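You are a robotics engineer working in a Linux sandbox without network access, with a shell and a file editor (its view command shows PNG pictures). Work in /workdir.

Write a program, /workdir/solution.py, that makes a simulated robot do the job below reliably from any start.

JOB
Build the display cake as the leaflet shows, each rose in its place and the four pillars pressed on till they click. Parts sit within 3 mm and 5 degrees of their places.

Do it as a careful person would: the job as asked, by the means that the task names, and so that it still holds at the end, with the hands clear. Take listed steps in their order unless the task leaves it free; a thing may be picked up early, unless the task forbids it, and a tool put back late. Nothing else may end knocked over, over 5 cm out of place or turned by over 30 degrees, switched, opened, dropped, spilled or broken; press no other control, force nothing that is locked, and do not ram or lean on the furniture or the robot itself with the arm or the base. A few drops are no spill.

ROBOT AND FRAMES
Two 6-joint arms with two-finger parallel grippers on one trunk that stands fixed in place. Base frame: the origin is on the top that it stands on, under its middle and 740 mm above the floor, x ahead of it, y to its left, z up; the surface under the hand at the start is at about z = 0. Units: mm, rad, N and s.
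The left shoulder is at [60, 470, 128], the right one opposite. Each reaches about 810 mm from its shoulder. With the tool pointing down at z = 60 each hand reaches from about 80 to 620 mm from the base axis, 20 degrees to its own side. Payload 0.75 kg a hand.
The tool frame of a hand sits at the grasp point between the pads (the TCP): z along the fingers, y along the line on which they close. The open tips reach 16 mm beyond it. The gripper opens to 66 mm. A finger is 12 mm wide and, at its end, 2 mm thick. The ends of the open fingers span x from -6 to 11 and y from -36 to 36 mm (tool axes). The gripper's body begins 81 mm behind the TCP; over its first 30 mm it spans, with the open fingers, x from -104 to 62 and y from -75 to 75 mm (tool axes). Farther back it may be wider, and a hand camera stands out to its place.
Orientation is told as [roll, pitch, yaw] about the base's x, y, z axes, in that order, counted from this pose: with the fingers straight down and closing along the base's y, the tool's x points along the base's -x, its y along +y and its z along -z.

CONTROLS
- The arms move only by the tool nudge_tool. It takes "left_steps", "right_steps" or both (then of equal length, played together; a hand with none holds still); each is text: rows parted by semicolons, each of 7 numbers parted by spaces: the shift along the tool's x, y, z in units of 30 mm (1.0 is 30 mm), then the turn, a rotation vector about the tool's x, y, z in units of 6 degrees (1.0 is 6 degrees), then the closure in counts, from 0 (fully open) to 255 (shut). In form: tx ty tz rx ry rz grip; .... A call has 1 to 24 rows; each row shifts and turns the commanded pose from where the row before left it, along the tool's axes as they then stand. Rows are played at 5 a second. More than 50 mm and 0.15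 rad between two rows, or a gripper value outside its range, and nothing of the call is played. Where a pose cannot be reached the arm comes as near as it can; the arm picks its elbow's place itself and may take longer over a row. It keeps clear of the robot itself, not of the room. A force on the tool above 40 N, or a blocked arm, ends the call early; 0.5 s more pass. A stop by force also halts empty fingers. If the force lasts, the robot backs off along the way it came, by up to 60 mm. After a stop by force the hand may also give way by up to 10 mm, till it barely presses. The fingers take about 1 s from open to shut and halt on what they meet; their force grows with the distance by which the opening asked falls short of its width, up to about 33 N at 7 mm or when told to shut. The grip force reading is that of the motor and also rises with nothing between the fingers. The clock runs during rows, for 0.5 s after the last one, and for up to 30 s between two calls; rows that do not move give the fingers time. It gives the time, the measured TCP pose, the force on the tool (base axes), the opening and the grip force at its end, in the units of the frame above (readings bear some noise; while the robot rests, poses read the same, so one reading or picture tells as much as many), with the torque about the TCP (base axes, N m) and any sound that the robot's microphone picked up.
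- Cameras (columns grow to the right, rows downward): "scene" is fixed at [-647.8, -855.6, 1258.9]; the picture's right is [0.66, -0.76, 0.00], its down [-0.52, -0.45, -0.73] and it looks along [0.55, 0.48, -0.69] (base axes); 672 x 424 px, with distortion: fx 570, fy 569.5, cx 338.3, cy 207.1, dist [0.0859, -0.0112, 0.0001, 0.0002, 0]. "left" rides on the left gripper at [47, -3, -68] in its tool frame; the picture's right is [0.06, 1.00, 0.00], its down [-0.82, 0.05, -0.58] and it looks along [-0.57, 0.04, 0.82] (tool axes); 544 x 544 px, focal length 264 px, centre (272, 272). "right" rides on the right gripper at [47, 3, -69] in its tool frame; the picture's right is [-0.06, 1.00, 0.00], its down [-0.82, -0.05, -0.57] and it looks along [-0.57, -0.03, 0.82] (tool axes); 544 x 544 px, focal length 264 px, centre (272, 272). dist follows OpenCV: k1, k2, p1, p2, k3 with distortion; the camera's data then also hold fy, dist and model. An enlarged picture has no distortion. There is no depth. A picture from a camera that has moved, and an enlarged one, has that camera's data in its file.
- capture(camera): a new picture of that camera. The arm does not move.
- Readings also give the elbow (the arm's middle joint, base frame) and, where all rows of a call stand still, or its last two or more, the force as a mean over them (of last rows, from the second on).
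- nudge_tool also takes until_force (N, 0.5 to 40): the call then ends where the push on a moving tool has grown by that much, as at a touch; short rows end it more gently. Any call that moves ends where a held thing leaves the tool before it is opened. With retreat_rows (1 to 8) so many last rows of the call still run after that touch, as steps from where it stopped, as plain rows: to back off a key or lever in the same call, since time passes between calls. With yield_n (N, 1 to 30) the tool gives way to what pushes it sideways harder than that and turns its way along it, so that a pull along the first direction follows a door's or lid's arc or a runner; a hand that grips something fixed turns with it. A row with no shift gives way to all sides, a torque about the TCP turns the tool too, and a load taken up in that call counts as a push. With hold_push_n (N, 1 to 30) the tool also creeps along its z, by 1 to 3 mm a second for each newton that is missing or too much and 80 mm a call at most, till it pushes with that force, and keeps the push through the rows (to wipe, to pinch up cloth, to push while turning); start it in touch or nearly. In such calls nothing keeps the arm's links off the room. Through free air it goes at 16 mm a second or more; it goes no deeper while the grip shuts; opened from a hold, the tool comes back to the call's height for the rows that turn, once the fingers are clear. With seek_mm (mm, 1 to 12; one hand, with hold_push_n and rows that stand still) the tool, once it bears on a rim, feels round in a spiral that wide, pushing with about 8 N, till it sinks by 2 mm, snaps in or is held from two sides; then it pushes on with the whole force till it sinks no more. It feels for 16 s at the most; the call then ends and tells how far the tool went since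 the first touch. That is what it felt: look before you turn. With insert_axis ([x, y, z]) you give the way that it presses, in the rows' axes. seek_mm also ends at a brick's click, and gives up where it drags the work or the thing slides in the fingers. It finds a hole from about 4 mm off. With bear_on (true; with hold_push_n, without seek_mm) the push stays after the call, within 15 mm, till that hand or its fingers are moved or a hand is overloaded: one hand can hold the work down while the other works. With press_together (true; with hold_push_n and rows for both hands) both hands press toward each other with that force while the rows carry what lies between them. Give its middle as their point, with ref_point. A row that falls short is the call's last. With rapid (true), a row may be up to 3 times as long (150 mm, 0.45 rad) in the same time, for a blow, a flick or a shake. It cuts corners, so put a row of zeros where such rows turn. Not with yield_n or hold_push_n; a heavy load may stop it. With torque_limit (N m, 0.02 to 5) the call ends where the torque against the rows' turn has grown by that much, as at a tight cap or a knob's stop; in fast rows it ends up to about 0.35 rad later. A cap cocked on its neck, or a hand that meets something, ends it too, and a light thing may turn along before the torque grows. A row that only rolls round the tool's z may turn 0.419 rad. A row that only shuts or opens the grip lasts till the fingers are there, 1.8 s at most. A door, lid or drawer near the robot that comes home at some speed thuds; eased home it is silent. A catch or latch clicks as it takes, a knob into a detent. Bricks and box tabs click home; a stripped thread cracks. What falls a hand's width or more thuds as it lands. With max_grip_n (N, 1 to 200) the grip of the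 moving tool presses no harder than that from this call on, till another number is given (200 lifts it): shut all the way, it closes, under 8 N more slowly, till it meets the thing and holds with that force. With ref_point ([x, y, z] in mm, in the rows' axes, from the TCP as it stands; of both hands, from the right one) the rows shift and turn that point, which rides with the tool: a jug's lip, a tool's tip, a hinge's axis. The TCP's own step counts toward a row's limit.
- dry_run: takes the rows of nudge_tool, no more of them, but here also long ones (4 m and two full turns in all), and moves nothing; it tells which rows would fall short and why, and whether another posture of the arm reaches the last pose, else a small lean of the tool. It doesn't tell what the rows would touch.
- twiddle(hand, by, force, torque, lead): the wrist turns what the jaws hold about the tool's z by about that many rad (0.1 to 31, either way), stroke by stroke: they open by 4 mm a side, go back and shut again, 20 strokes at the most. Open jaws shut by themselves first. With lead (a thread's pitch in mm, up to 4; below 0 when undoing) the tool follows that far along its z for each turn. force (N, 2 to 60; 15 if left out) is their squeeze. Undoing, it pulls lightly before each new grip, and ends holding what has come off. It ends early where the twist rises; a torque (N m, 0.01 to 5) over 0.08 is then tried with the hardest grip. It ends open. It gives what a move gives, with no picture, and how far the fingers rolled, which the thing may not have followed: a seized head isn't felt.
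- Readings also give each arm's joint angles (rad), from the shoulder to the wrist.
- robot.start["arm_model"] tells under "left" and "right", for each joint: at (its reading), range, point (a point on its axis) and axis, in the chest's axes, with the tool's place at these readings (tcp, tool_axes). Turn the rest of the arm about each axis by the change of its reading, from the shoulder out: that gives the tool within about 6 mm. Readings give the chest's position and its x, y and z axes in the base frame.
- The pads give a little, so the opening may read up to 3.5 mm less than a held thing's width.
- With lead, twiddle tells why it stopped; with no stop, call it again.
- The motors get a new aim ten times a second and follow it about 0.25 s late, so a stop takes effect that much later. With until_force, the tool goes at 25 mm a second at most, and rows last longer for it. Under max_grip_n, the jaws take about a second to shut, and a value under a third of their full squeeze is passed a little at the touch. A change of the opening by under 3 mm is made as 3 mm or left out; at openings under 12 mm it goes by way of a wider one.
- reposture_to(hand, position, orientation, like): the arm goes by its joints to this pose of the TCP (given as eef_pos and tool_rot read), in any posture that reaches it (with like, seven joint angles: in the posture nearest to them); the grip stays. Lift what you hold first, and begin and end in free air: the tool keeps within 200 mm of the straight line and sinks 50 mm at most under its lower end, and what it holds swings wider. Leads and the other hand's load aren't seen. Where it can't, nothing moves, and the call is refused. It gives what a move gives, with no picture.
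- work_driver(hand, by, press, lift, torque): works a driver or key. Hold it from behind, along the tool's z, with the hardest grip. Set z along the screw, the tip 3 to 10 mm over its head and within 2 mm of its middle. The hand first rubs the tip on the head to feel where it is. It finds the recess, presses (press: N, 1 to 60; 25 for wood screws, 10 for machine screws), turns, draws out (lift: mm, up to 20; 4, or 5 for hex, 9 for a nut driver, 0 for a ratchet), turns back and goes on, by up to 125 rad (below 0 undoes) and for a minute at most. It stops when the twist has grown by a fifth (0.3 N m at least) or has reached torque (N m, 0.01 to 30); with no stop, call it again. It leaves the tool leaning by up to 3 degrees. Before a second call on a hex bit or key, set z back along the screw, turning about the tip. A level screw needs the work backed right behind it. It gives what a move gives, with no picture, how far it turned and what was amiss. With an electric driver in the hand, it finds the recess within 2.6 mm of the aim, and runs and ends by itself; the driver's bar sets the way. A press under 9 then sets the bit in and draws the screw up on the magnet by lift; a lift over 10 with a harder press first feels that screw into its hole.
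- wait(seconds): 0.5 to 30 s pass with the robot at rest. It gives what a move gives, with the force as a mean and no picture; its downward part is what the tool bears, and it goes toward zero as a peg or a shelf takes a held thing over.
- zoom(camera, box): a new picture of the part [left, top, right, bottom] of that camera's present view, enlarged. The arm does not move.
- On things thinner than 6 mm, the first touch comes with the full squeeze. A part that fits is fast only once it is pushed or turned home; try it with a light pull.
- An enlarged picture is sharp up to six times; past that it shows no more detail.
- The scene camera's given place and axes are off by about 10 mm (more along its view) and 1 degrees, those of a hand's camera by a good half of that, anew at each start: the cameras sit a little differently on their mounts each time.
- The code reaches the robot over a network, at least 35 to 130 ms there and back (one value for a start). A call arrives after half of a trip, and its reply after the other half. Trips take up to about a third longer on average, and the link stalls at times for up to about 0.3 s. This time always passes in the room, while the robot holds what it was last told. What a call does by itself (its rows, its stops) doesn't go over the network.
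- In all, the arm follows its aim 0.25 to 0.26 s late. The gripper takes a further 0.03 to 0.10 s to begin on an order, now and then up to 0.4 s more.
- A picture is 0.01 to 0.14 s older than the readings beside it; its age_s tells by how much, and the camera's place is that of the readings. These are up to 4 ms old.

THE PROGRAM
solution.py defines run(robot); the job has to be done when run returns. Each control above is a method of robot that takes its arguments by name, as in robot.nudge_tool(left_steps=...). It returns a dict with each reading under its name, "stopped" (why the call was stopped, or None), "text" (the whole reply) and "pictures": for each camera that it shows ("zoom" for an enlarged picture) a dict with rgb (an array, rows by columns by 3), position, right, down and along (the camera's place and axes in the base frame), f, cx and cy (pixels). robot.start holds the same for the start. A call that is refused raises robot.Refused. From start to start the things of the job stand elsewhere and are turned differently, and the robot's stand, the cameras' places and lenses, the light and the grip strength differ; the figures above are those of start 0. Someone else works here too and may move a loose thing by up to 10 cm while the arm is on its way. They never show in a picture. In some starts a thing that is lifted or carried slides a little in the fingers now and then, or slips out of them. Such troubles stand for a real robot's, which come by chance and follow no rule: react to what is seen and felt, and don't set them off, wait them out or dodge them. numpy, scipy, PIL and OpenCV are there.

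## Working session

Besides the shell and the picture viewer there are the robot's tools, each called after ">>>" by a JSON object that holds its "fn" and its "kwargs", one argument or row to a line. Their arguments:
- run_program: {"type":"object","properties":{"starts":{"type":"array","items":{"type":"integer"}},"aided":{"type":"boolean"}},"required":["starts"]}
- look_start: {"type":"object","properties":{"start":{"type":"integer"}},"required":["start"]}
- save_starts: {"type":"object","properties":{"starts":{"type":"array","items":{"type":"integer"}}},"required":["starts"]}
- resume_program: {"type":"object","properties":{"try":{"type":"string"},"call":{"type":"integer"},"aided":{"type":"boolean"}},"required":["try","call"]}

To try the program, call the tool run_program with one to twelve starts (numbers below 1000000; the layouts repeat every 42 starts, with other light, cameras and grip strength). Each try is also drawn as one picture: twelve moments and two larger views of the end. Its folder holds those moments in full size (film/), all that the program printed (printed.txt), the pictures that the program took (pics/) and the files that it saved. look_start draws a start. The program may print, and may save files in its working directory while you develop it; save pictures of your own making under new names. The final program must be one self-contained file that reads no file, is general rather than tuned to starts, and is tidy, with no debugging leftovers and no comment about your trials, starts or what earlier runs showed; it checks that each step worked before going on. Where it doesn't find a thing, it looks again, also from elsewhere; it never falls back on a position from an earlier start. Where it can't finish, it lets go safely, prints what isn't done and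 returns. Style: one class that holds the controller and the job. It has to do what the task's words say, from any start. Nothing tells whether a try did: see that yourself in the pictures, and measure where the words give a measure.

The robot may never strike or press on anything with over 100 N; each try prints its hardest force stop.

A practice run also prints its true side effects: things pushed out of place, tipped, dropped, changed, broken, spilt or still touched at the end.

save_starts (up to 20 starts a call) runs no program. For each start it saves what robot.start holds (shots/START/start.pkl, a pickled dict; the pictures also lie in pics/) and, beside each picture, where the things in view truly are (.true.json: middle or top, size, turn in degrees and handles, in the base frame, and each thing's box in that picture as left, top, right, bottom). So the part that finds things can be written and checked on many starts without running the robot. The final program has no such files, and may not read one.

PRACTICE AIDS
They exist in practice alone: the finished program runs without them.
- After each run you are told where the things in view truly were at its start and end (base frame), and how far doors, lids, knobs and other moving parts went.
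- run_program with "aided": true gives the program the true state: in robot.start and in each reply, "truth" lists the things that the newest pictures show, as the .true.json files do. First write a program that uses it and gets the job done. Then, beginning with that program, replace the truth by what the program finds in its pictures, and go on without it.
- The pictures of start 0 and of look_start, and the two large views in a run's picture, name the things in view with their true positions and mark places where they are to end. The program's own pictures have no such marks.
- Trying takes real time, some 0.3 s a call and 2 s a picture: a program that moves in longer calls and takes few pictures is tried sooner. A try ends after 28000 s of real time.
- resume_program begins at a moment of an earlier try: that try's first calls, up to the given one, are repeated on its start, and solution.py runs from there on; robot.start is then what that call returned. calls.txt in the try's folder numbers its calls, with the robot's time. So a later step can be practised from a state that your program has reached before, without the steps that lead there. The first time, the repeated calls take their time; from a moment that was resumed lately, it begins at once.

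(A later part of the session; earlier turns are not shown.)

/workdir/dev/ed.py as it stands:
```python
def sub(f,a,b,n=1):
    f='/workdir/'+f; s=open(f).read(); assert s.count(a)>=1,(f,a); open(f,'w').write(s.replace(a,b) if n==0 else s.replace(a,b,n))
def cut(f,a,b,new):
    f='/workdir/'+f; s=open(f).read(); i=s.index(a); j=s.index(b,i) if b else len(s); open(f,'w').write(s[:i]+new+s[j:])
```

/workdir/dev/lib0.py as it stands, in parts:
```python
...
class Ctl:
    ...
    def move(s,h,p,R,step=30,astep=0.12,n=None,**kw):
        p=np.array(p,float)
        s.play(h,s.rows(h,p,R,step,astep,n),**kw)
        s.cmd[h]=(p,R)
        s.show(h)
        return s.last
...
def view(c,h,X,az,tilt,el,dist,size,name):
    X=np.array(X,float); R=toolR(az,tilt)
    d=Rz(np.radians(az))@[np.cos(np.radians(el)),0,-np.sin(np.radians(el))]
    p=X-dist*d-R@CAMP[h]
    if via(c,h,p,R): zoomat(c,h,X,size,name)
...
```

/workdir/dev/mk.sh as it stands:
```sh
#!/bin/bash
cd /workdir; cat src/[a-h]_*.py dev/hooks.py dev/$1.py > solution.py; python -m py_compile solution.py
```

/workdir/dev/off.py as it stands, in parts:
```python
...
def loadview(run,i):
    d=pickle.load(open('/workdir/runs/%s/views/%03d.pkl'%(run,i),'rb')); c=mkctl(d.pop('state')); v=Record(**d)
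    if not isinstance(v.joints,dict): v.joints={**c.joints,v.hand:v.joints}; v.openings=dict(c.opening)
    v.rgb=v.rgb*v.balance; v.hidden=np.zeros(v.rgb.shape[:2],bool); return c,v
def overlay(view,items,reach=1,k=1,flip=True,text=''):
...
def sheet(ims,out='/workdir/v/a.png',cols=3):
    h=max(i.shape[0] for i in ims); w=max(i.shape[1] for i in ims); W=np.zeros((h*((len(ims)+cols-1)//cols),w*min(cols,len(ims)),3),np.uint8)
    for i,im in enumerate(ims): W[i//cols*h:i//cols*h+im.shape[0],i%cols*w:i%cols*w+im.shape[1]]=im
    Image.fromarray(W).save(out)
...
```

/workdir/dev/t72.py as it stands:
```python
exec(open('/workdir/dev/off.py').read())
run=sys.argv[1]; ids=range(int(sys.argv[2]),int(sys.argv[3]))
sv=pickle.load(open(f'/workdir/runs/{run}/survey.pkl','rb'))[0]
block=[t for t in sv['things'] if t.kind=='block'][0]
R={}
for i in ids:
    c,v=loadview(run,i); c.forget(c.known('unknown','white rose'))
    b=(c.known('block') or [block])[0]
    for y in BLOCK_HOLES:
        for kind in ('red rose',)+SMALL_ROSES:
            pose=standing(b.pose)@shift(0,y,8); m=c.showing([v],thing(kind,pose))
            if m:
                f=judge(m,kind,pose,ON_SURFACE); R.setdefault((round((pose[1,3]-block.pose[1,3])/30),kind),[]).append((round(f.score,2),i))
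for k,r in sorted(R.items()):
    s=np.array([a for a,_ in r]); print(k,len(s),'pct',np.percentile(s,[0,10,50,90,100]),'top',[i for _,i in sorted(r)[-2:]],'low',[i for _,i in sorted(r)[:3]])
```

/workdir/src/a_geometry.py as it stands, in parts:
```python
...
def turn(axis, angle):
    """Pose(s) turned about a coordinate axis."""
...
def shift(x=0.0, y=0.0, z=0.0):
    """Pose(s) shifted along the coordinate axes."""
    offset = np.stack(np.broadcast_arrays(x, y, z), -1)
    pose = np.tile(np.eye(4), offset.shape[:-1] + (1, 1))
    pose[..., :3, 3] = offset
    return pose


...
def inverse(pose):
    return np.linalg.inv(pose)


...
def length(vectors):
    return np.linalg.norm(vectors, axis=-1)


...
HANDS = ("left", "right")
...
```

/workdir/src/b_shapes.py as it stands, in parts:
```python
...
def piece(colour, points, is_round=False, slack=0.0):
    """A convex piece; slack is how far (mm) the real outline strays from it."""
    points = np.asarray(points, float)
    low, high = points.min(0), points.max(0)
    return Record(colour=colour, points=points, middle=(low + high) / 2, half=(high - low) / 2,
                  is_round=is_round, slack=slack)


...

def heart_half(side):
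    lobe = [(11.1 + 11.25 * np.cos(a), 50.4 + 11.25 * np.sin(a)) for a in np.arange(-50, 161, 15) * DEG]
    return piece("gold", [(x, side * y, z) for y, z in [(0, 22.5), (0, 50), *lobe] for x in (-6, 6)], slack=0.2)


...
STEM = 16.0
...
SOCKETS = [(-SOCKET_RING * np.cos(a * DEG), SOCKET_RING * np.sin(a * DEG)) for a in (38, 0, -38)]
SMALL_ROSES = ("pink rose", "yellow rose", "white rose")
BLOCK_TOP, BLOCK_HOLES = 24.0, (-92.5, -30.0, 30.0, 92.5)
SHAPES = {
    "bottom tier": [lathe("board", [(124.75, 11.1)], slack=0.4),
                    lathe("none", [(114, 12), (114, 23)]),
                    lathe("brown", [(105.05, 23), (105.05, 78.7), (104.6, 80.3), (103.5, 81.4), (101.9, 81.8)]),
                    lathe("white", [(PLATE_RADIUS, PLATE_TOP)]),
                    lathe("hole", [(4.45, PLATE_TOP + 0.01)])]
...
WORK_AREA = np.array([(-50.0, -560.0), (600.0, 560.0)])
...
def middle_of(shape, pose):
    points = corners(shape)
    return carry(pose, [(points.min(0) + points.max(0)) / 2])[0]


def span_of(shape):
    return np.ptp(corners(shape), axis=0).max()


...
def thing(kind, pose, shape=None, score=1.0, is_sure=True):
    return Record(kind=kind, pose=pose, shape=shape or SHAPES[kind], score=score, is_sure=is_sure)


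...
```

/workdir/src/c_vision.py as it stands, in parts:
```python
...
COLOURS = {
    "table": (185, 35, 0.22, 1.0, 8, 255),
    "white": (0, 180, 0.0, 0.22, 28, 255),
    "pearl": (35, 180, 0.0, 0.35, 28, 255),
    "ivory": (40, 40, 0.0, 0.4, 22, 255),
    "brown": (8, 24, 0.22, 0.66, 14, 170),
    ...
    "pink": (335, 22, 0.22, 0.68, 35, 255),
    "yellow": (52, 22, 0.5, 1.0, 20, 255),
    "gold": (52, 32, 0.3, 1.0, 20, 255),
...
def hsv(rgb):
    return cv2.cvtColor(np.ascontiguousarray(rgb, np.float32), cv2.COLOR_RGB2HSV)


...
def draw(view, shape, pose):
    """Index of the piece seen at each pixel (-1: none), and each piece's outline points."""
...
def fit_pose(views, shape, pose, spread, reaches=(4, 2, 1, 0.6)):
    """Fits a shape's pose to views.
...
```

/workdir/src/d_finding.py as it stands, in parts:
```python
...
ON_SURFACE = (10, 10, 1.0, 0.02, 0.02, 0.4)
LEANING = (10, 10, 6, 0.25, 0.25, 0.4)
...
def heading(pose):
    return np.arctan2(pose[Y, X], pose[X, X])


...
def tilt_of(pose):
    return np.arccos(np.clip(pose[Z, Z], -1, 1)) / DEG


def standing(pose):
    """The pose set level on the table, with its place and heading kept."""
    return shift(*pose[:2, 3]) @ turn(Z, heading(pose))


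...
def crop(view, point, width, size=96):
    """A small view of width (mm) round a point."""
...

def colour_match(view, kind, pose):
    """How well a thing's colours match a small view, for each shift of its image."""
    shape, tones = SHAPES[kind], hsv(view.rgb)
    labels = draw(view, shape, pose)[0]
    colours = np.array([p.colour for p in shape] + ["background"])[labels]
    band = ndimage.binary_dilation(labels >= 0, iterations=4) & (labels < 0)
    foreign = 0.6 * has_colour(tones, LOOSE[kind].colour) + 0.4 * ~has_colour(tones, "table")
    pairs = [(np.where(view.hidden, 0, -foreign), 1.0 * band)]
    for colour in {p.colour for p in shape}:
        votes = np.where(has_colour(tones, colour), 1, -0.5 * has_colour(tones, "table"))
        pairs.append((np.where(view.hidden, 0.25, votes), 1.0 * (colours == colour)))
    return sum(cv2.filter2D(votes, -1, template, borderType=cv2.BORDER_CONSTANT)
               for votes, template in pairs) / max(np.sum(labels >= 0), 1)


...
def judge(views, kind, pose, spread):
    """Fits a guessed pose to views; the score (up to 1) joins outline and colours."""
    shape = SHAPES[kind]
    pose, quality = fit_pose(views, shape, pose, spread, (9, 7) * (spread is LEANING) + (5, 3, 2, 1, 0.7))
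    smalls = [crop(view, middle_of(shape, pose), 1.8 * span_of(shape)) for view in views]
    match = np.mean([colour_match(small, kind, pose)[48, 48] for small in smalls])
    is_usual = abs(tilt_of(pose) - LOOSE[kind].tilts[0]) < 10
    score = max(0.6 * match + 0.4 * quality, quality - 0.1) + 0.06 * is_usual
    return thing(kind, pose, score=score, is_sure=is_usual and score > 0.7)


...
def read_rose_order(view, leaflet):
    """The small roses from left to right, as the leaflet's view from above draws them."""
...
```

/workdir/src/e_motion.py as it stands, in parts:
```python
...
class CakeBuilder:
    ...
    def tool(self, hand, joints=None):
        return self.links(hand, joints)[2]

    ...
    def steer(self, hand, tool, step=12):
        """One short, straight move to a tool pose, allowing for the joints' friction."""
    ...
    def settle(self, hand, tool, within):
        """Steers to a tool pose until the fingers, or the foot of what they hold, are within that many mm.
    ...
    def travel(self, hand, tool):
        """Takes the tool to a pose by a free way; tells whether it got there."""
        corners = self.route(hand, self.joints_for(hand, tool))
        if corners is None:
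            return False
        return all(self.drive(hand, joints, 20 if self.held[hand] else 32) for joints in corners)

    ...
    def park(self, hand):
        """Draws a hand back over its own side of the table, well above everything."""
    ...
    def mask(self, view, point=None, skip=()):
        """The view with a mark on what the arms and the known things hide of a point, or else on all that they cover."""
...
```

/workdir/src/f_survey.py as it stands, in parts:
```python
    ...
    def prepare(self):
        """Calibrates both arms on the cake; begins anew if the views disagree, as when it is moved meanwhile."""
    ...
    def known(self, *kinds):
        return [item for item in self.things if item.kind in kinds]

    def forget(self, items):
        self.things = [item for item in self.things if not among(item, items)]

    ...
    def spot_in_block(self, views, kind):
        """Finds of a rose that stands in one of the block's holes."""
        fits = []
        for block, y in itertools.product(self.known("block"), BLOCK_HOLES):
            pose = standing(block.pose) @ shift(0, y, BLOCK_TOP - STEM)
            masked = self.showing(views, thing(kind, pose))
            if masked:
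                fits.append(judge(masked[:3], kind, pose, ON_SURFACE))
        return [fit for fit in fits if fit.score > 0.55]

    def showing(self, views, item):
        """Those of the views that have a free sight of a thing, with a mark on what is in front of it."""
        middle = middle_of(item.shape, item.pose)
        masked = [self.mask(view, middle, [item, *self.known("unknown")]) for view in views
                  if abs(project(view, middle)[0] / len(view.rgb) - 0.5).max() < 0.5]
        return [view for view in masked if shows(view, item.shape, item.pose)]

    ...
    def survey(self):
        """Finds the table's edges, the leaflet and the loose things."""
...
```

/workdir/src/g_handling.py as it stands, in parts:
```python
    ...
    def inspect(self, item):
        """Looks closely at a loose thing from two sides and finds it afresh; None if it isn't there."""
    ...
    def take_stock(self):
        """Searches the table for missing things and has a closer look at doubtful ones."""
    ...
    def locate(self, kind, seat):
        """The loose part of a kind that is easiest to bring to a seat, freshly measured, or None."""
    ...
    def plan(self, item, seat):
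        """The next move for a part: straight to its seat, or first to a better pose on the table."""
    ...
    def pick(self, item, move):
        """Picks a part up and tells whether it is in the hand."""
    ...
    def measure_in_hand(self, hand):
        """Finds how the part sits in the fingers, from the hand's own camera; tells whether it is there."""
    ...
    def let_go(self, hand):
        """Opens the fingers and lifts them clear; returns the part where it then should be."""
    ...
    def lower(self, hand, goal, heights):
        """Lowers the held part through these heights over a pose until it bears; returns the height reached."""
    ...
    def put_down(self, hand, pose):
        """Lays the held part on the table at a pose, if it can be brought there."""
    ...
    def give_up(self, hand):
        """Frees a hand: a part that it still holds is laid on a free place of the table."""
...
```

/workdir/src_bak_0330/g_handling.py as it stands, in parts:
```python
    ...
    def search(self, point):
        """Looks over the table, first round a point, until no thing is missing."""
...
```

```bash
cd /workdir && cat > dev/t73.py <<'E'
exec(open('/workdir/dev/off.py').read())
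ims=[]
for a in sys.argv[1:]:
    run,i,y,kind=a.split(','); i=int(i); y=float(y); kind+=' rose'
    c,v=loadview(run,i); c.forget(c.known('unknown','white rose'))
    b=c.known('block')[0] if c.known('block') else [t for t in pickle.load(open(f'/workdir/runs/{run}/survey.pkl','rb'))[0]['things'] if t.kind=='block'][0]
    pose=standing(b.pose)@shift(0,y,8); m=c.showing([v],thing(kind,pose))
    if not m: print(a,'not shown'); continue
    f=judge(m,kind,pose,ON_SURFACE); _,q=fit_pose(m,f.shape,pose,ON_SURFACE,(5,3,2,1,.7))
    s=crop(m[0],middle_of(f.shape,f.pose),1.8*span_of(f.shape)); cm=colour_match(s,kind,f.pose)[48,48]
    t=hsv(s.rgb); lab=draw(s,f.shape,f.pose)[0]
    print(a,'score %.2f q %.2f cm %.2f'%(f.score,q,cm),np.round(f.pose[:3,3],1),'hsv',np.percentile(t[lab==2],[15,50,85],axis=0).T.round(2).tolist(),'px/mm %.1f'%(v.f/length(v.pose[:3,3]-pose[:3,3])))
    big=crop(m[0],middle_of(f.shape,f.pose),1.8*span_of(f.shape),250)
    ims.append(overlay(big,[(f.shape,f.pose)],reach=.7,text='%d %.2f'%(i,f.score)))
sheet(ims,cols=6)
E
python dev/t73.py 029_start20,{267,81,269,24,136,208},-30,white 029_start24,{49,91,126,41,47,53},-30,white 029_start20,{281,227},92.5,yellow 029_start20,{247,299},30,yellow 029_start24,{24,23},-30,white
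```

```text
029_start20,267,-30,white score 0.26 q 0.30 cm 0.14 [280.7 265.    8. ] hsv [[28.77, 31.78, 35.4], [0.17, 0.26, 0.49], [48.82, 93.07, 145.28]] px/mm 1.4
029_start20,81,-30,white score 0.27 q 0.29 cm 0.16 [279.1 263.7   8. ] hsv [[0.0, 30.24, 35.29], [0.0, 0.22, 0.45], [0.0, 66.11, 121.4]] px/mm 2.0
029_start20,269,-30,white score 0.29 q 0.32 cm 0.17 [280.7 264.2   8. ] hsv [[29.41, 32.39, 35.93], [0.16, 0.26, 0.46], [59.95, 97.42, 151.44]] px/mm 1.4
029_start20,24,-30,white score 0.64 q 0.60 cm 0.57 [280.5 263.5   8. ] hsv [[30.03, 33.03, 35.6], [0.16, 0.19, 0.25], [86.39, 126.73, 173.72]] px/mm 0.8
029_start20,136,-30,white score 0.84 q 0.88 cm 0.63 [280.5 264.    7.9] hsv [[31.77, 34.13, 37.72], [0.15, 0.17, 0.24], [59.4, 96.44, 157.08]] px/mm 2.7
029_start20,208,-30,white score 0.67 q 0.71 cm 0.47 [280.8 263.6   8. ] hsv [[29.62, 32.28, 35.96], [0.17, 0.2, 0.29], [38.19, 57.3, 83.37]] px/mm 2.4
029_start24,49,-30,white score 0.30 q 0.20 cm 0.27 [273.6 241.1   8. ] hsv [[0.0, 28.98, 36.46], [0.0, 0.06, 0.33], [0.0, 43.26, 79.36]] px/mm 0.6
029_start24,91,-30,white score 0.31 q 0.25 cm 0.25 [272.3 239.7   8. ] hsv [[0.0, 31.33, 36.62], [0.0, 0.12, 0.38], [0.0, 57.21, 89.77]] px/mm 0.5
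029_start24,126,-30,white score 0.40 q 0.42 cm 0.28 [274.5 242.    8.1] hsv [[29.23, 32.77, 38.49], [0.06, 0.21, 0.44], [56.27, 72.66, 126.54]] px/mm 0.6
029_start24,41,-30,white score 0.84 q 0.80 cm 0.76 [274.3 242.8   8. ] hsv [[29.41, 34.3, 49.29], [0.04, 0.06, 0.2], [98.85, 120.95, 139.09]] px/mm 0.7
029_start24,47,-30,white score 0.49 q 0.50 cm 0.38 [273.9 243.7   8. ] hsv [[28.67, 33.4, 39.69], [0.05, 0.18, 0.36], [59.89, 82.19, 143.11]] px/mm 0.6
029_start24,53,-30,white score 0.44 q 0.48 cm 0.25 [272.7 242.    8. ] hsv [[28.96, 31.91, 37.28], [0.07, 0.23, 0.44], [52.5, 72.69, 132.83]] px/mm 0.5
029_start20,281,92.5,yellow score 0.60 q 0.50 cm 0.57 [287.5 400.5   8.1] hsv [[30.48, 31.44, 32.97], [0.5, 0.52, 0.55], [143.81, 161.04, 175.73]] px/mm 0.9
029_start20,227,92.5,yellow score 0.63 q 0.55 cm 0.59 [283.9 398.2   8.1] hsv [[30.37, 31.36, 32.67], [0.5, 0.52, 0.56], [160.73, 174.78, 190.61]] px/mm 0.7
029_start20,247,30,yellow score 0.59 q 0.36 cm 0.64 [283.8 327.7   8. ] hsv [[30.81, 31.64, 32.48], [0.53, 0.54, 0.58], [149.08, 163.41, 174.64]] px/mm 0.7
029_start20,299,30,yellow score 0.59 q 0.38 cm 0.62 [282.1 327.8   8. ] hsv [[30.78, 31.79, 32.53], [0.52, 0.54, 0.58], [156.87, 172.62, 180.06]] px/mm 0.7
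029_start24,24,-30,white not shown
029_start24,23,-30,white score 0.59 q 0.40 cm 0.61 [274.6 244.6   8. ] hsv [[25.31, 34.15, 45.34], [0.04, 0.07, 0.13], [62.06, 90.73, 124.19]] px/mm 0.8
```

View /workdir/v/a.png

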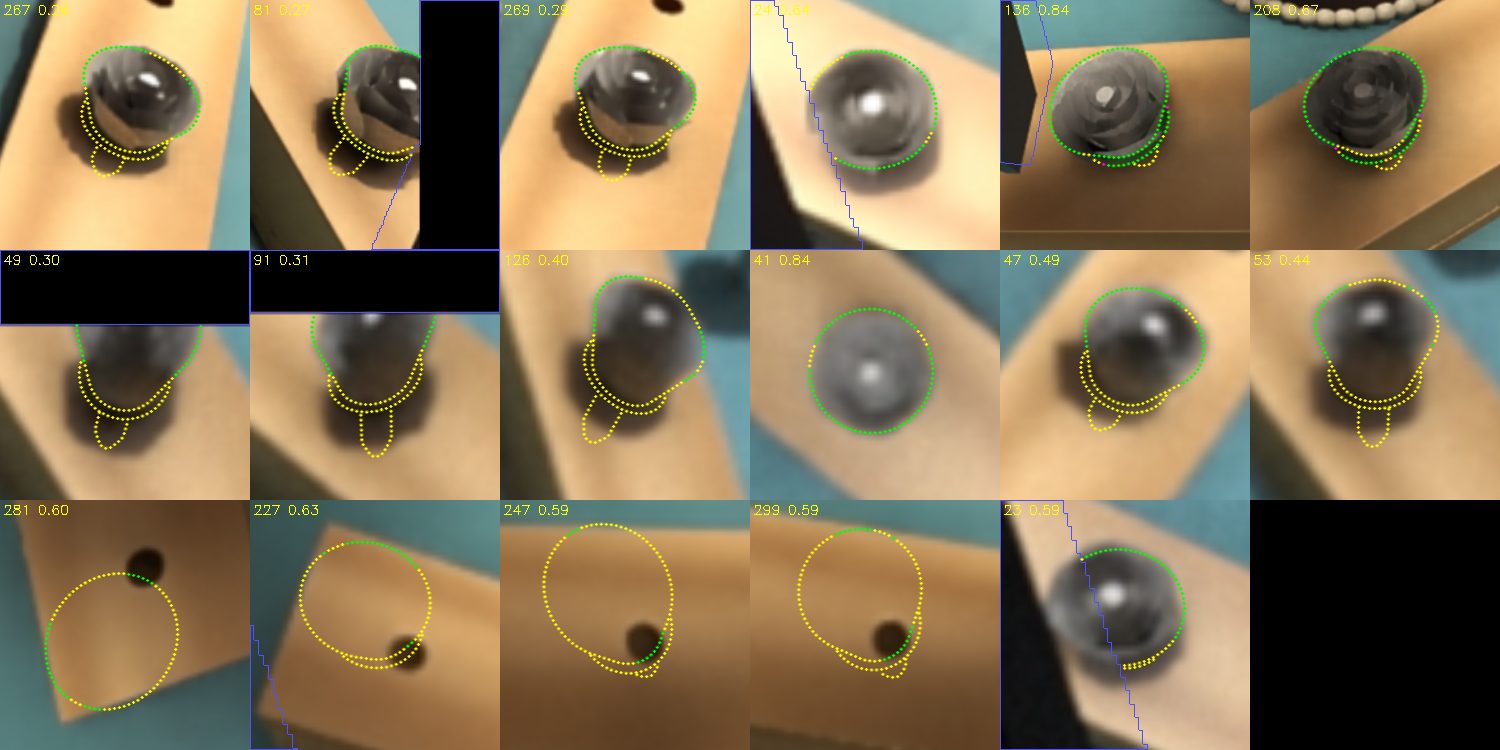

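```bash
cd /workdir && grep -n -E "=====|plan|pick|in hand|add " runs/029_start24/log.txt | sed -n '/white rose/,/pillar/p' | cut -c1-230 | head -30; cat > dev/t74.py <<'E'
exec(open('/workdir/dev/off.py').read())
import re
for run in sorted(glob.glob('/workdir/runs/029_*')+glob.glob('/workdir/runs/027_*')):
    run=run.split('/')[-1]; sv=pickle.load(open(f'/workdir/runs/{run}/survey.pkl','rb'))[0]; cal=pickle.load(open(f'/workdir/runs/{run}/cal.pkl','rb'))[0]
    out={}
    for i in range(cal['nv'],sv['nv']):
        c,v=loadview(run,i); c.things=sv['things']
        for kind,idx in (('yellow rose',2),('block',0)):
            for t in c.known(kind):
                for m in c.showing([v],t):
                    lab=ndimage.binary_erosion(draw(m,t.shape,t.pose)[0]==idx,iterations=3)&~m.hidden
                    h=hsv(cv2.GaussianBlur(m.rgb,(0,0),.8))[lab]; out.setdefault(kind,[]).append(h[(h[:,1]>.5)&(h[:,2]>20)&(h[:,0]<100)])
                    out.setdefault(kind+'n',[]).append(len(h))
    print(run,*['%s %.2f %s'%(k,len(np.vstack(out[k]))/sum(out[k+'n']),np.percentile(np.vstack(out[k])[:,0],[2,10,50,90,98]).round()) for k in ('yellow rose','block') if k in out and len(np.vstack(out[k]))])
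E
python dev/t74.py
```

```text
103:[860 1444 v233] ===== white rose
117:[1080 1947 v295] plan ('left', True, 28.0, 44.0, 3.18, 'grip', '[-4.3 -1.2 39.8] tilt 150.0 az 15 head -165.0', 'target', '[166.  -56.4  66.8] tilt 0.0 az -152 head -164.3') 
118:[1099 1968 v296] pick (True, 26.2, 6.8) 
119:[1101 1969 v297] in hand True 0.95 moved [ 0.4 -0.2 -0.3  0.2  0.1 -0.4] open 26.2
121:[1106 1982 v298] in hand True 0.95 moved [ 0.3  0.1 -0.4 -0.1  0.1 -0.1] open 26.2
131:[1147 2018 v309] add white rose True
133:[1147 2018 v309] ===== pillar
027_start42 yellow rose 0.96 [43. 44. 46. 48. 53.] block 0.02 [22. 27. 31. 33. 34.]
027_start43 yellow rose 0.99 [43. 45. 47. 51. 59.] block 0.04 [27. 33. 34. 35. 35.]
027_start44 yellow rose 0.97 [42. 43. 45. 49. 67.] block 0.02 [26. 28. 31. 33. 37.]
027_start45 yellow rose 0.99 [41. 42. 43. 49. 59.] block 0.30 [28. 29. 30. 30. 31.]
027_start46 yellow rose 1.00 [41. 41. 44. 57. 66.] block 0.45 [29. 29. 31. 34. 35.]
027_start47 yellow rose 0.58 [43. 45. 46. 48. 51.] block 0.01 [23. 25. 32. 34. 35.]
027_start48 yellow rose 0.97 [37. 39. 41. 45. 48.] block 0.07 [17. 22. 31. 36. 40.]
027_start49 yellow rose 0.97 [41. 43. 46. 53. 63.] block 0.01 [24. 27. 31. 34. 35.]
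027_start50 yellow rose 0.93 [43. 45. 47. 56. 67.] block 0.06 [26. 30. 32. 34. 35.]
027_start51 yellow rose 0.98 [38. 39. 42. 53. 66.] block 0.48 [27. 29. 32. 33. 34.]
027_start52 yellow rose 1.00 [43. 44. 45. 47. 50.] block 0.11 [30. 32. 35. 36. 37.]
027_start53 yellow rose 1.00 [40. 40. 42. 46. 54.] block 0.17 [26. 32. 33. 33. 34.]
029_start20 yellow rose 0.95 [39. 41. 43. 61. 74.] block 0.56 [28. 29. 30. 33. 33.]
029_start21 yellow rose 1.00 [43. 44. 46. 49. 54.] block 0.01 [31. 31. 32. 34. 34.]
029_start22 yellow rose 1.00 [38. 39. 42. 44. 45.] block 0.06 [25. 28. 29. 31. 31.]
029_start23 yellow rose 0.99 [42. 43. 46. 48. 52.] block 0.01 [28. 29. 32. 34. 36.]
029_start24 yellow rose 0.96 [41. 43. 45. 61. 75.] block 0.18 [28. 29. 30. 32. 32.]
029_start25 yellow rose 0.98 [39. 41. 44. 46. 48.] block 0.38 [27. 28. 30. 31. 31.]
029_start26 yellow rose 0.98 [40. 43. 46. 49. 59.] block 0.08 [22. 29. 31. 32. 33.]
029_start27 yellow rose 1.00 [41. 43. 44. 49. 58.] block 0.32 [28. 29. 30. 32. 33.]
029_start28 yellow rose 0.99 [41. 42. 44. 46. 49.] block 0.13 [27. 28. 29. 32. 33.]
029_start29 yellow rose 0.97 [42. 44. 47. 61. 68.] block 0.10 [28. 29. 30. 32. 33.]
029_start57 yellow rose 0.98 [45. 46. 47. 51. 59.] block 0.02 [24. 29. 32. 36. 39.]
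```

```bash
cd /workdir && cat > /tmp/e.py <<'E'
exec(open('/workdir/dev/ed.py').read())
sub('src/b_shapes.py','''def heart_half(side):''','''def rose_crown(rose):
    """A rose of which only the top of the head, from its widest ring on, is looked for."""
    head = rose[-1]
    radii, heights = length(head.points[:, :2]), head.points[:, Z]
    widest = heights[radii.argmax()]
    return [piece("none", np.vstack([rose[1].points, head.points[heights <= widest]])),
            piece(head.colour, head.points[heights >= widest], True, head.slack)]


def heart_half(side):''')
sub('src/d_finding.py','''def colour_match(view, kind, pose):
    """How well a thing's colours match a small view, for each shift of its image."""
    shape, tones = SHAPES[kind], hsv(view.rgb)
''','''def telling_shape(kind, pose):
    """The shape by which a thing is recognised. In the block, a rose's stem is hidden and its underside tinted."""
    is_in_block = kind.endswith("rose") and tilt_of(pose) < 10 and abs(pose[Z, 3] - BLOCK_TOP + STEM) < 3
    return rose_crown(SHAPES[kind]) if is_in_block else SHAPES[kind]


def colour_match(view, kind, pose):
    """How well a thing's colours match a small view, for each shift of its image."""
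    shape, tones = telling_shape(kind, pose), hsv(view.rgb)
''')
sub('src/d_finding.py','''    for colour in {p.colour for p in shape}:''','''    for colour in {p.colour for p in shape} - {"none"}:''')
sub('src/d_finding.py','''               for votes, template in pairs) / max(np.sum(labels >= 0), 1)''','''               for votes, template in pairs) / max(np.sum((labels >= 0) & (colours != "none")), 1)''')
sub('src/d_finding.py','''    pose, quality = fit_pose(views, shape, pose, spread, (9, 7) * (spread is LEANING) + (5, 3, 2, 1, 0.7))
''','''    reaches = (9, 7) * (spread is LEANING) + (5, 3, 2, 1, 0.7)
    pose, quality = fit_pose(views, telling_shape(kind, pose), pose, spread, reaches)
''')
E
python /tmp/e.py; python dev/t72.py 029_start20 23 320 | grep -E "white|yellow"; python dev/t72.py 029_start24 23 200| grep -E "white|yellow"
```

```text
(-3, 'white rose') 89 pct [-0.04 -0.02  0.21  0.36  0.73] top [202, 81] low [30, 173, 179]
(-3, 'yellow rose') 89 pct [-0.04 -0.01  0.12  0.41  0.48] top [142, 53] low [81, 180, 187]
(-1, 'white rose') 78 pct [0.41 0.59 0.76 0.96 0.96] top [293, 294] low [70, 180, 81]
(-1, 'yellow rose') 78 pct [-0.03  0.02  0.11  0.2   0.34] top [137, 209] low [70, 24, 43]
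(1, 'white rose') 83 pct [-0.04 -0.02  0.16  0.31  0.41] top [293, 130] low [173, 179, 183]
(1, 'yellow rose') 83 pct [-0.04  0.01  0.29  0.53  0.57] top [247, 299] low [126, 130, 267]
(3, 'white rose') 52 pct [-0.04 -0.04  0.11  0.36  0.71] top [206, 293] low [108, 110, 112]
(3, 'yellow rose') 52 pct [-0.04 -0.04  0.11  0.58  0.74] top [206, 293] low [108, 110, 112]
(-3, 'white rose') 52 pct [-0.04 -0.01  0.29  0.36  0.36] top [162, 192] low [165, 41, 37]
(-3, 'yellow rose') 52 pct [-0.04 -0.04  0.01  0.07  0.36] top [74, 37] low [75, 113, 128]
(-1, 'white rose') 58 pct [0.36 0.56 0.69 0.95 0.96] top [98, 112] low [91, 49, 73]
(-1, 'yellow rose') 58 pct [-0.04 -0.04 -0.02  0.05  0.26] top [61, 112] low [47, 53, 55]
(1, 'white rose') 45 pct [-0.04 -0.03  0.11  0.16  0.23] top [157, 80] low [165, 47, 55]
(1, 'yellow rose') 45 pct [-0.03 -0.03  0.02  0.19  0.38] top [80, 112] low [53, 73, 74]
(3, 'white rose') 35 pct [-0.03 -0.03  0.06  0.18  0.36] top [59, 113] low [47, 55, 92]
(3, 'yellow rose') 35 pct [-0.04 -0.03  0.01  0.21  0.35] top [143, 98] low [113, 53, 73]
```

```bash
cd /workdir && sed -i 's/big,\[(f.shape,f.pose)\]/big,[(telling_shape(kind,f.pose),f.pose)]/; s/fit_pose(m,f.shape,pose/fit_pose(m,telling_shape(kind,pose),pose/; s/lab=draw(s,f.shape,f.pose)\[0\]/lab=draw(s,f.shape,f.pose)[0]/' dev/t73.py && python dev/t73.py 029_start20,{202,81},-92.5,white 029_start20,{206,293},92.5,white 029_start20,{206,293},92.5,yellow 029_start20,{70,180,81},-30,white 029_start24,{91,49,73},-30,white | cut -c1-90
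```

```text
029_start20,202,-92.5,white score 0.71 q 0.75 cm -0.10 [286.9 210.9   7.8] hsv [[32.47, 35
029_start20,81,-92.5,white score 0.73 q 0.77 cm -0.10 [285.8 210.8   7.9] hsv [[32.5, 36.0
029_start20,206,92.5,white score 0.70 q 0.74 cm -0.11 [280.5 389.4   8. ] hsv [[30.87, 32.
029_start20,293,92.5,white score 0.71 q 0.75 cm -0.12 [281.9 391.3   8. ] hsv [[32.1, 32.8
029_start20,206,92.5,yellow score 0.72 q 0.74 cm 0.60 [281.2 388.7   8. ] hsv [[30.88, 32.
029_start20,293,92.5,yellow score 0.74 q 0.75 cm 0.63 [282.6 390.6   8. ] hsv [[32.09, 32.
029_start20,70,-30,white score 0.41 q 0.45 cm 0.28 [280.9 264.1   8. ] hsv [[29.87, 31.9, 
029_start20,180,-30,white score 0.46 q 0.30 cm 0.46 [280.2 263.6   7.9] hsv [[25.78, 30.89
029_start20,81,-30,white score 0.51 q 0.55 cm 0.24 [280.3 263.9   8. ] hsv [[0.0, 30.58, 3
029_start24,91,-30,white score 0.36 q 0.20 cm 0.37 [273.  240.9   7.9] hsv [[0.0, 31.71, 3
029_start24,49,-30,white score 0.40 q 0.30 cm 0.37 [273.7 241.2   8. ] hsv [[0.0, 29.05, 3
029_start24,73,-30,white score 0.50 q 0.50 cm 0.39 [275.1 242.3   8. ] hsv [[28.85, 32.32,
```

View /workdir/v/a.png

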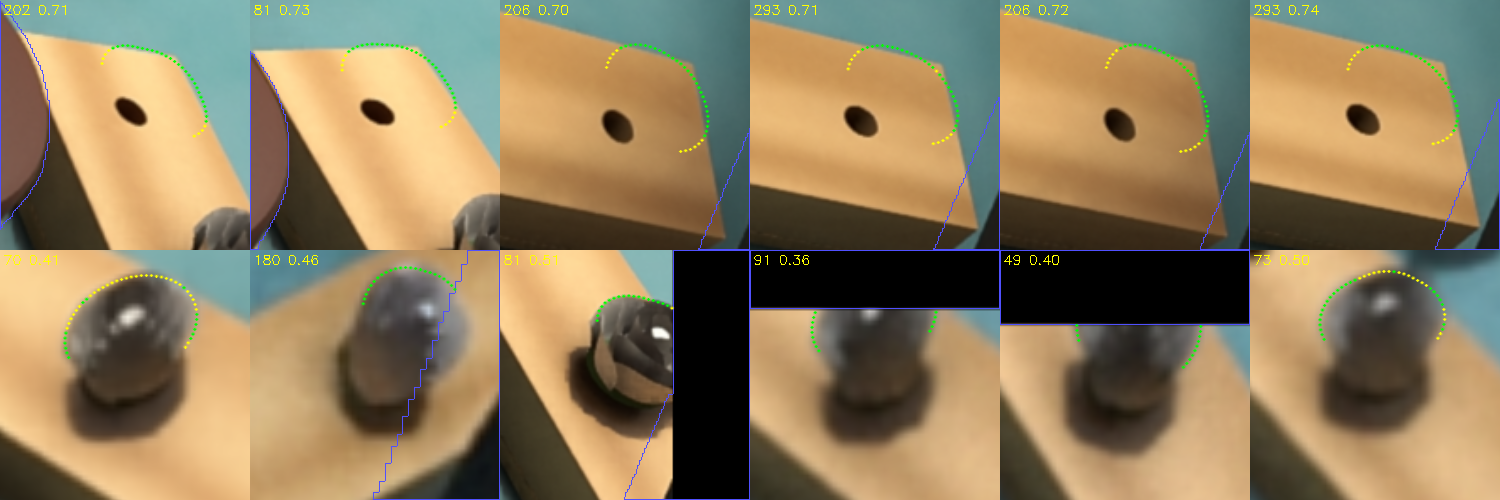

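```bash
cd /workdir && cat > /tmp/e.py <<'E'
exec(open('/workdir/dev/ed.py').read())
sub('src/d_finding.py','max(0.6 * match + 0.4 * quality, quality - 0.1) + 0.06','max(0.6 * match + 0.4 * quality, (quality - 0.1) * (match > 0)) + 0.06')
E
python /tmp/e.py; cat > dev/t75.py <<'E'
exec(open('/workdir/dev/off.py').read())
import re
for run in sorted(glob.glob('/workdir/runs/029_*')+glob.glob('/workdir/runs/027_*')):
    log=open(run+'/log.txt').read(); run=run.split('/')[-1]
    n=int(re.search(r' v(\d+)\] add yellow rose True',log)[1]); r=int(re.search(r' v(\d+)\] read_leaflet',log)[1])
    c,v=loadview(run,n-1); v2=loadview(run,n-2)[1]; item=c.known('yellow rose')[0]
    c2,lv=loadview(run,r-1); out=[]
    for col in ((52,22),(54.5,19.5)):
        COLOURS['yellow']=(*col,.5,1,20,255)
        m=[c.mask(w,middle_of(item.shape,item.pose),[item]) for w in (v,v2)]
        p,q=fit_pose(m,item.shape,item.pose,(2,2,2,.06,.06,.06),(4,2,1,.6))
        out.append('%.2f %s %s'%(q,np.round((inverse(item.pose)@p)[:3,3],1),''.join(k[0] for k in read_rose_order(lv,c2.known('leaflet')[0].pose) or '')))
    print(run,*out,sep=' | ')
E
python dev/t75.py
```

```text
027_start42 | 0.84 [ 0.3 -0.3  0.2] pyw | 0.84 [ 0.3 -0.3  0.2] pyw
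027_start43 | 0.84 [ 0.6 -0.2 -0.4] pyw | 0.84 [ 0.6 -0.2 -0.4] pyw
027_start44 | 0.86 [-0.1 -0.   0.3] pyw | 0.86 [-0.1 -0.   0.3] pyw
027_start45 | 0.82 [-0.3  0.3 -0.4] pyw | 0.82 [-0.3  0.4 -0.4] pyw
027_start46 | 0.81 [ 0.1  0.3 -0.1] pyw | 0.81 [ 0.2  0.4 -0.1] pyw
027_start47 | 0.88 [1.4 1.  0. ] pyw | 0.88 [1.4 1.  0. ] pyw
027_start48 | 0.84 [-0.6 -0.2 -1.7] pyw | 0.84 [-0.6 -0.2 -1.7] pyw
027_start49 | 0.83 [-0.2 -0.5 -0.2] pyw | 0.83 [-0.2 -0.5 -0.2] pyw
027_start50 | 0.86 [ 0.8 -0.2 -0.9] pyw | 0.86 [ 0.8 -0.2 -0.9] pyw
027_start51 | 0.86 [0.1 0.4 0. ] pyw | 0.86 [ 0.1  0.3 -0. ] pyw
027_start52 | 0.83 [-0.  -0.3 -0.3] pyw | 0.83 [ 0.  -0.3 -0.3] pyw
027_start53 | 0.87 [ 0.6 -0.  -0.3] pyw | 0.88 [ 0.6 -0.1 -0.3] pyw
029_start20 | 0.83 [ 0.4 -0.3 -0.3] pyw | 0.83 [ 0.4 -0.3 -0.3] pyw
029_start21 | 0.86 [ 0.6 -0.1 -0.6] pyw | 0.86 [ 0.6 -0.1 -0.6] pyw
029_start22 | 0.83 [-0.   0.5 -0.6] pyw | 0.83 [ 0.1  0.4 -0.6] pyw
029_start23 | 0.83 [ 0.   0.3 -0.1] pyw | 0.83 [ 0.   0.3 -0.1] pyw
029_start24 | 0.77 [0.5 0.2 0.4] pyw | 0.77 [0.3 0.1 0.3] pyw
029_start25 | 0.77 [ 0.5 -0.3 -0.1] pyw | 0.77 [ 0.5 -0.3 -0.1] pyw
029_start26 | 0.79 [-0.6  1.  -1.6] pyw | 0.82 [-0.4  0.7 -1.8] pyw
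029_start27 | 0.84 [-0.2 -0.1  0. ] pyw | 0.83 [-0.2 -0.3  0. ] pyw
029_start28 | 0.85 [ 0.2  0.3 -0.3] pyw | 0.84 [ 0.1  0.3 -0.3] pyw
029_start29 | 0.87 [ 0.2 -0.1 -0.3] pyw | 0.87 [ 0.2 -0.  -0.3] pyw
029_start57 | 0.81 [-0.3 -0.  -0.2] pyw | 0.81 [-0.2 -0.1 -0.2] pyw
```

```bash
cd /workdir && cat > /tmp/e.py <<'E'
exec(open('/workdir/dev/ed.py').read())
sub('src/c_vision.py','"yellow": (52, 22,','"yellow": (55, 20,')
sub('src/f_survey.py','''            masked = self.showing(views, thing(kind, pose))
            if masked:
                fits.append(judge(masked[:3], kind, pose, ON_SURFACE))
''','''            fits += [judge([view], kind, pose, ON_SURFACE) for view in self.showing(views, thing(kind, pose))]
''')
E
python /tmp/e.py; python dev/t72.py 029_start20 23 320 | grep -E "white|yellow"; python dev/t72.py 029_start24 23 200| grep -E "white|yellow"
```

```text
(-3, 'white rose') 89 pct [0.06 0.06 0.11 0.18 0.31] top [202, 81] low [23, 30, 39]
(-3, 'yellow rose') 89 pct [0.06 0.06 0.06 0.06 0.08] top [319, 288] low [23, 30, 39]
(-1, 'white rose') 78 pct [0.41 0.59 0.76 0.96 0.96] top [293, 294] low [70, 180, 81]
(-1, 'yellow rose') 78 pct [0.06 0.06 0.06 0.06 0.06] top [308, 319] low [23, 24, 41]
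(1, 'white rose') 83 pct [0.06 0.06 0.06 0.1  0.21] top [293, 311] low [23, 26, 43]
(1, 'yellow rose') 83 pct [0.06 0.06 0.06 0.06 0.08] top [311, 275] low [23, 24, 26]
(3, 'white rose') 52 pct [0.06 0.06 0.06 0.18 0.29] top [206, 293] low [25, 26, 108]
(3, 'yellow rose') 52 pct [0.06 0.06 0.06 0.06 0.06] top [314, 319] low [23, 24, 25]
(-3, 'white rose') 52 pct [0.06 0.06 0.14 0.18 0.18] top [162, 192] low [37, 41, 47]
(-3, 'yellow rose') 52 pct [0.06 0.06 0.06 0.06 0.22] top [74, 55] low [37, 39, 41]
(-1, 'white rose') 58 pct [0.36 0.56 0.69 0.95 0.96] top [98, 112] low [91, 49, 73]
(-1, 'yellow rose') 58 pct [0.06 0.06 0.06 0.06 0.08] top [192, 91] low [23, 35, 37]
(1, 'white rose') 45 pct [0.06 0.06 0.06 0.09 0.13] top [162, 192] low [37, 41, 47]
(1, 'yellow rose') 45 pct [0.06 0.06 0.06 0.06 0.06] top [189, 192] low [23, 37, 41]
(3, 'white rose') 35 pct [0.06 0.06 0.06 0.12 0.18] top [59, 113] low [25, 41, 45]
(3, 'yellow rose') 35 pct [0.06 0.06 0.06 0.06 0.08] top [188, 143] low [23, 25, 41]
```

```bash
cd /workdir && python dev/t36.py $(cd runs; ls -d 029_* ) 2>&1 | grep -v "^\[" | cut -c1-300
```

```text
029_start20 39s missing [] [('yellow rose', np.False_, array([ 95., 255.,  18.]), 'd 2 tilt 0/0'), ('white rose', np.False_, array([281., 264.,  26.]), 'd 1 tilt 0/0')]
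029_start21 25s missing [] [('red rose', np.False_, array([371., 387.,  24.]), 'd 2 tilt 138/138'), ('yellow rose', np.True_, array([497., 374.,  18.]), 'd 999 tilt 0/0')]
029_start22 20s missing ['white rose'] []
029_start23 27s missing [] [('red rose', np.True_, array([119.,  20.,  20.]), 'd 999 tilt 90/0')]
029_start24 25s missing [] [('pillar', np.True_, array([ 198., -235.,   12.]), 'd 95 tilt 91/91'), ('red rose', np.False_, array([394., 428.,  22.]), 'd 5 tilt 180/180')]
029_start25 28s missing ['pillar'] [('red rose', np.False_, array([148., 143.,  20.]), 'd 5 tilt 90/90')]
029_start26 30s missing [] [('pink rose', np.False_, array([527., 191.,  18.]), 'd 5 tilt 0/0')]
029_start27 33s missing [] [('white rose', np.False_, array([569., -16.,  18.]), 'd 7 tilt 0/0')]
029_start28 25s missing [] []
029_start29 25s missing [] [('yellow rose', np.False_, array([541.,  83.,  18.]), 'd 5 tilt 0/0')]
029_start57 22s missing [] [('yellow rose', np.False_, array([534., 264.,  12.]), 'd 13 tilt 55/0')]
```

```bash
cd /workdir && cat > dev/x11.py <<'E'
PATIENCE=20; TOUGH=True
def experiment(c):
    first=list(c.things)
    c.prepare(); c.survey(); c.take_stock()
    block=c.known('block')[0]; c.inspect(block); block=c.known('block')[0]
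    ys=[-95,-35,25,90]; kinds=['red rose','pink rose','yellow rose','white rose']
    inb=[k for k in kinds if abs(c.known(k)[0].pose[2,3]-8)<3 and tilt_of(c.known(k)[0].pose)<10]
    if inb: c.log('already in block',inb)
    else:
      for kind,y in zip(np.random.default_rng(int(block.pose[0,3]*10)).permutation(kinds),ys):
        kind=str(kind); h=(heading(block.pose)+np.pi/2)%np.pi-np.pi/2
        seat=shift(*block.pose[:2,3])@turn(Z,h)@shift(0,y,8); c.place=inverse(c.cake.pose)@seat
        if length((seat-c.cake.pose)[:2,3])<130: continue
        for _ in range(4):
            item=c.locate(kind,seat); move=item and c.plan(item,seat)
            if not move: break
            if not c.pick(item,move): continue
            if not move.is_final: c.put_down(move.hand,move.target); c.give_up(move.hand); continue
            hand=move.hand; held=c.held[hand]; goal=move.target; c.measure_in_hand(hand)
            if c.travel(hand,shift(z=44)@goal@inverse(held.pose)):
                c.measure_in_hand(hand)
                for z,w in ((28,2),(20,1),(18,.6)): c.settle(hand,shift(z=z)@goal@inverse(held.pose),w)
                if c.lower(hand,goal,np.r_[14.5:1:-3,0,0])<4: c.let_go(hand); c.log('PUT IN BLOCK',kind,y); break
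                c.steer(hand,shift(z=40)@c.tool(hand))
            c.give_up(hand)
    for h in HANDS: c.park(h)
    c.log('######## afresh'); c.things=first+[c.cake]; c.table=WORK_AREA; c.prepare=lambda:True; c.barred={h:[] for h in HANDS}
    c.run()
E
dev/mk.sh x11
```

```text
(no output)
```

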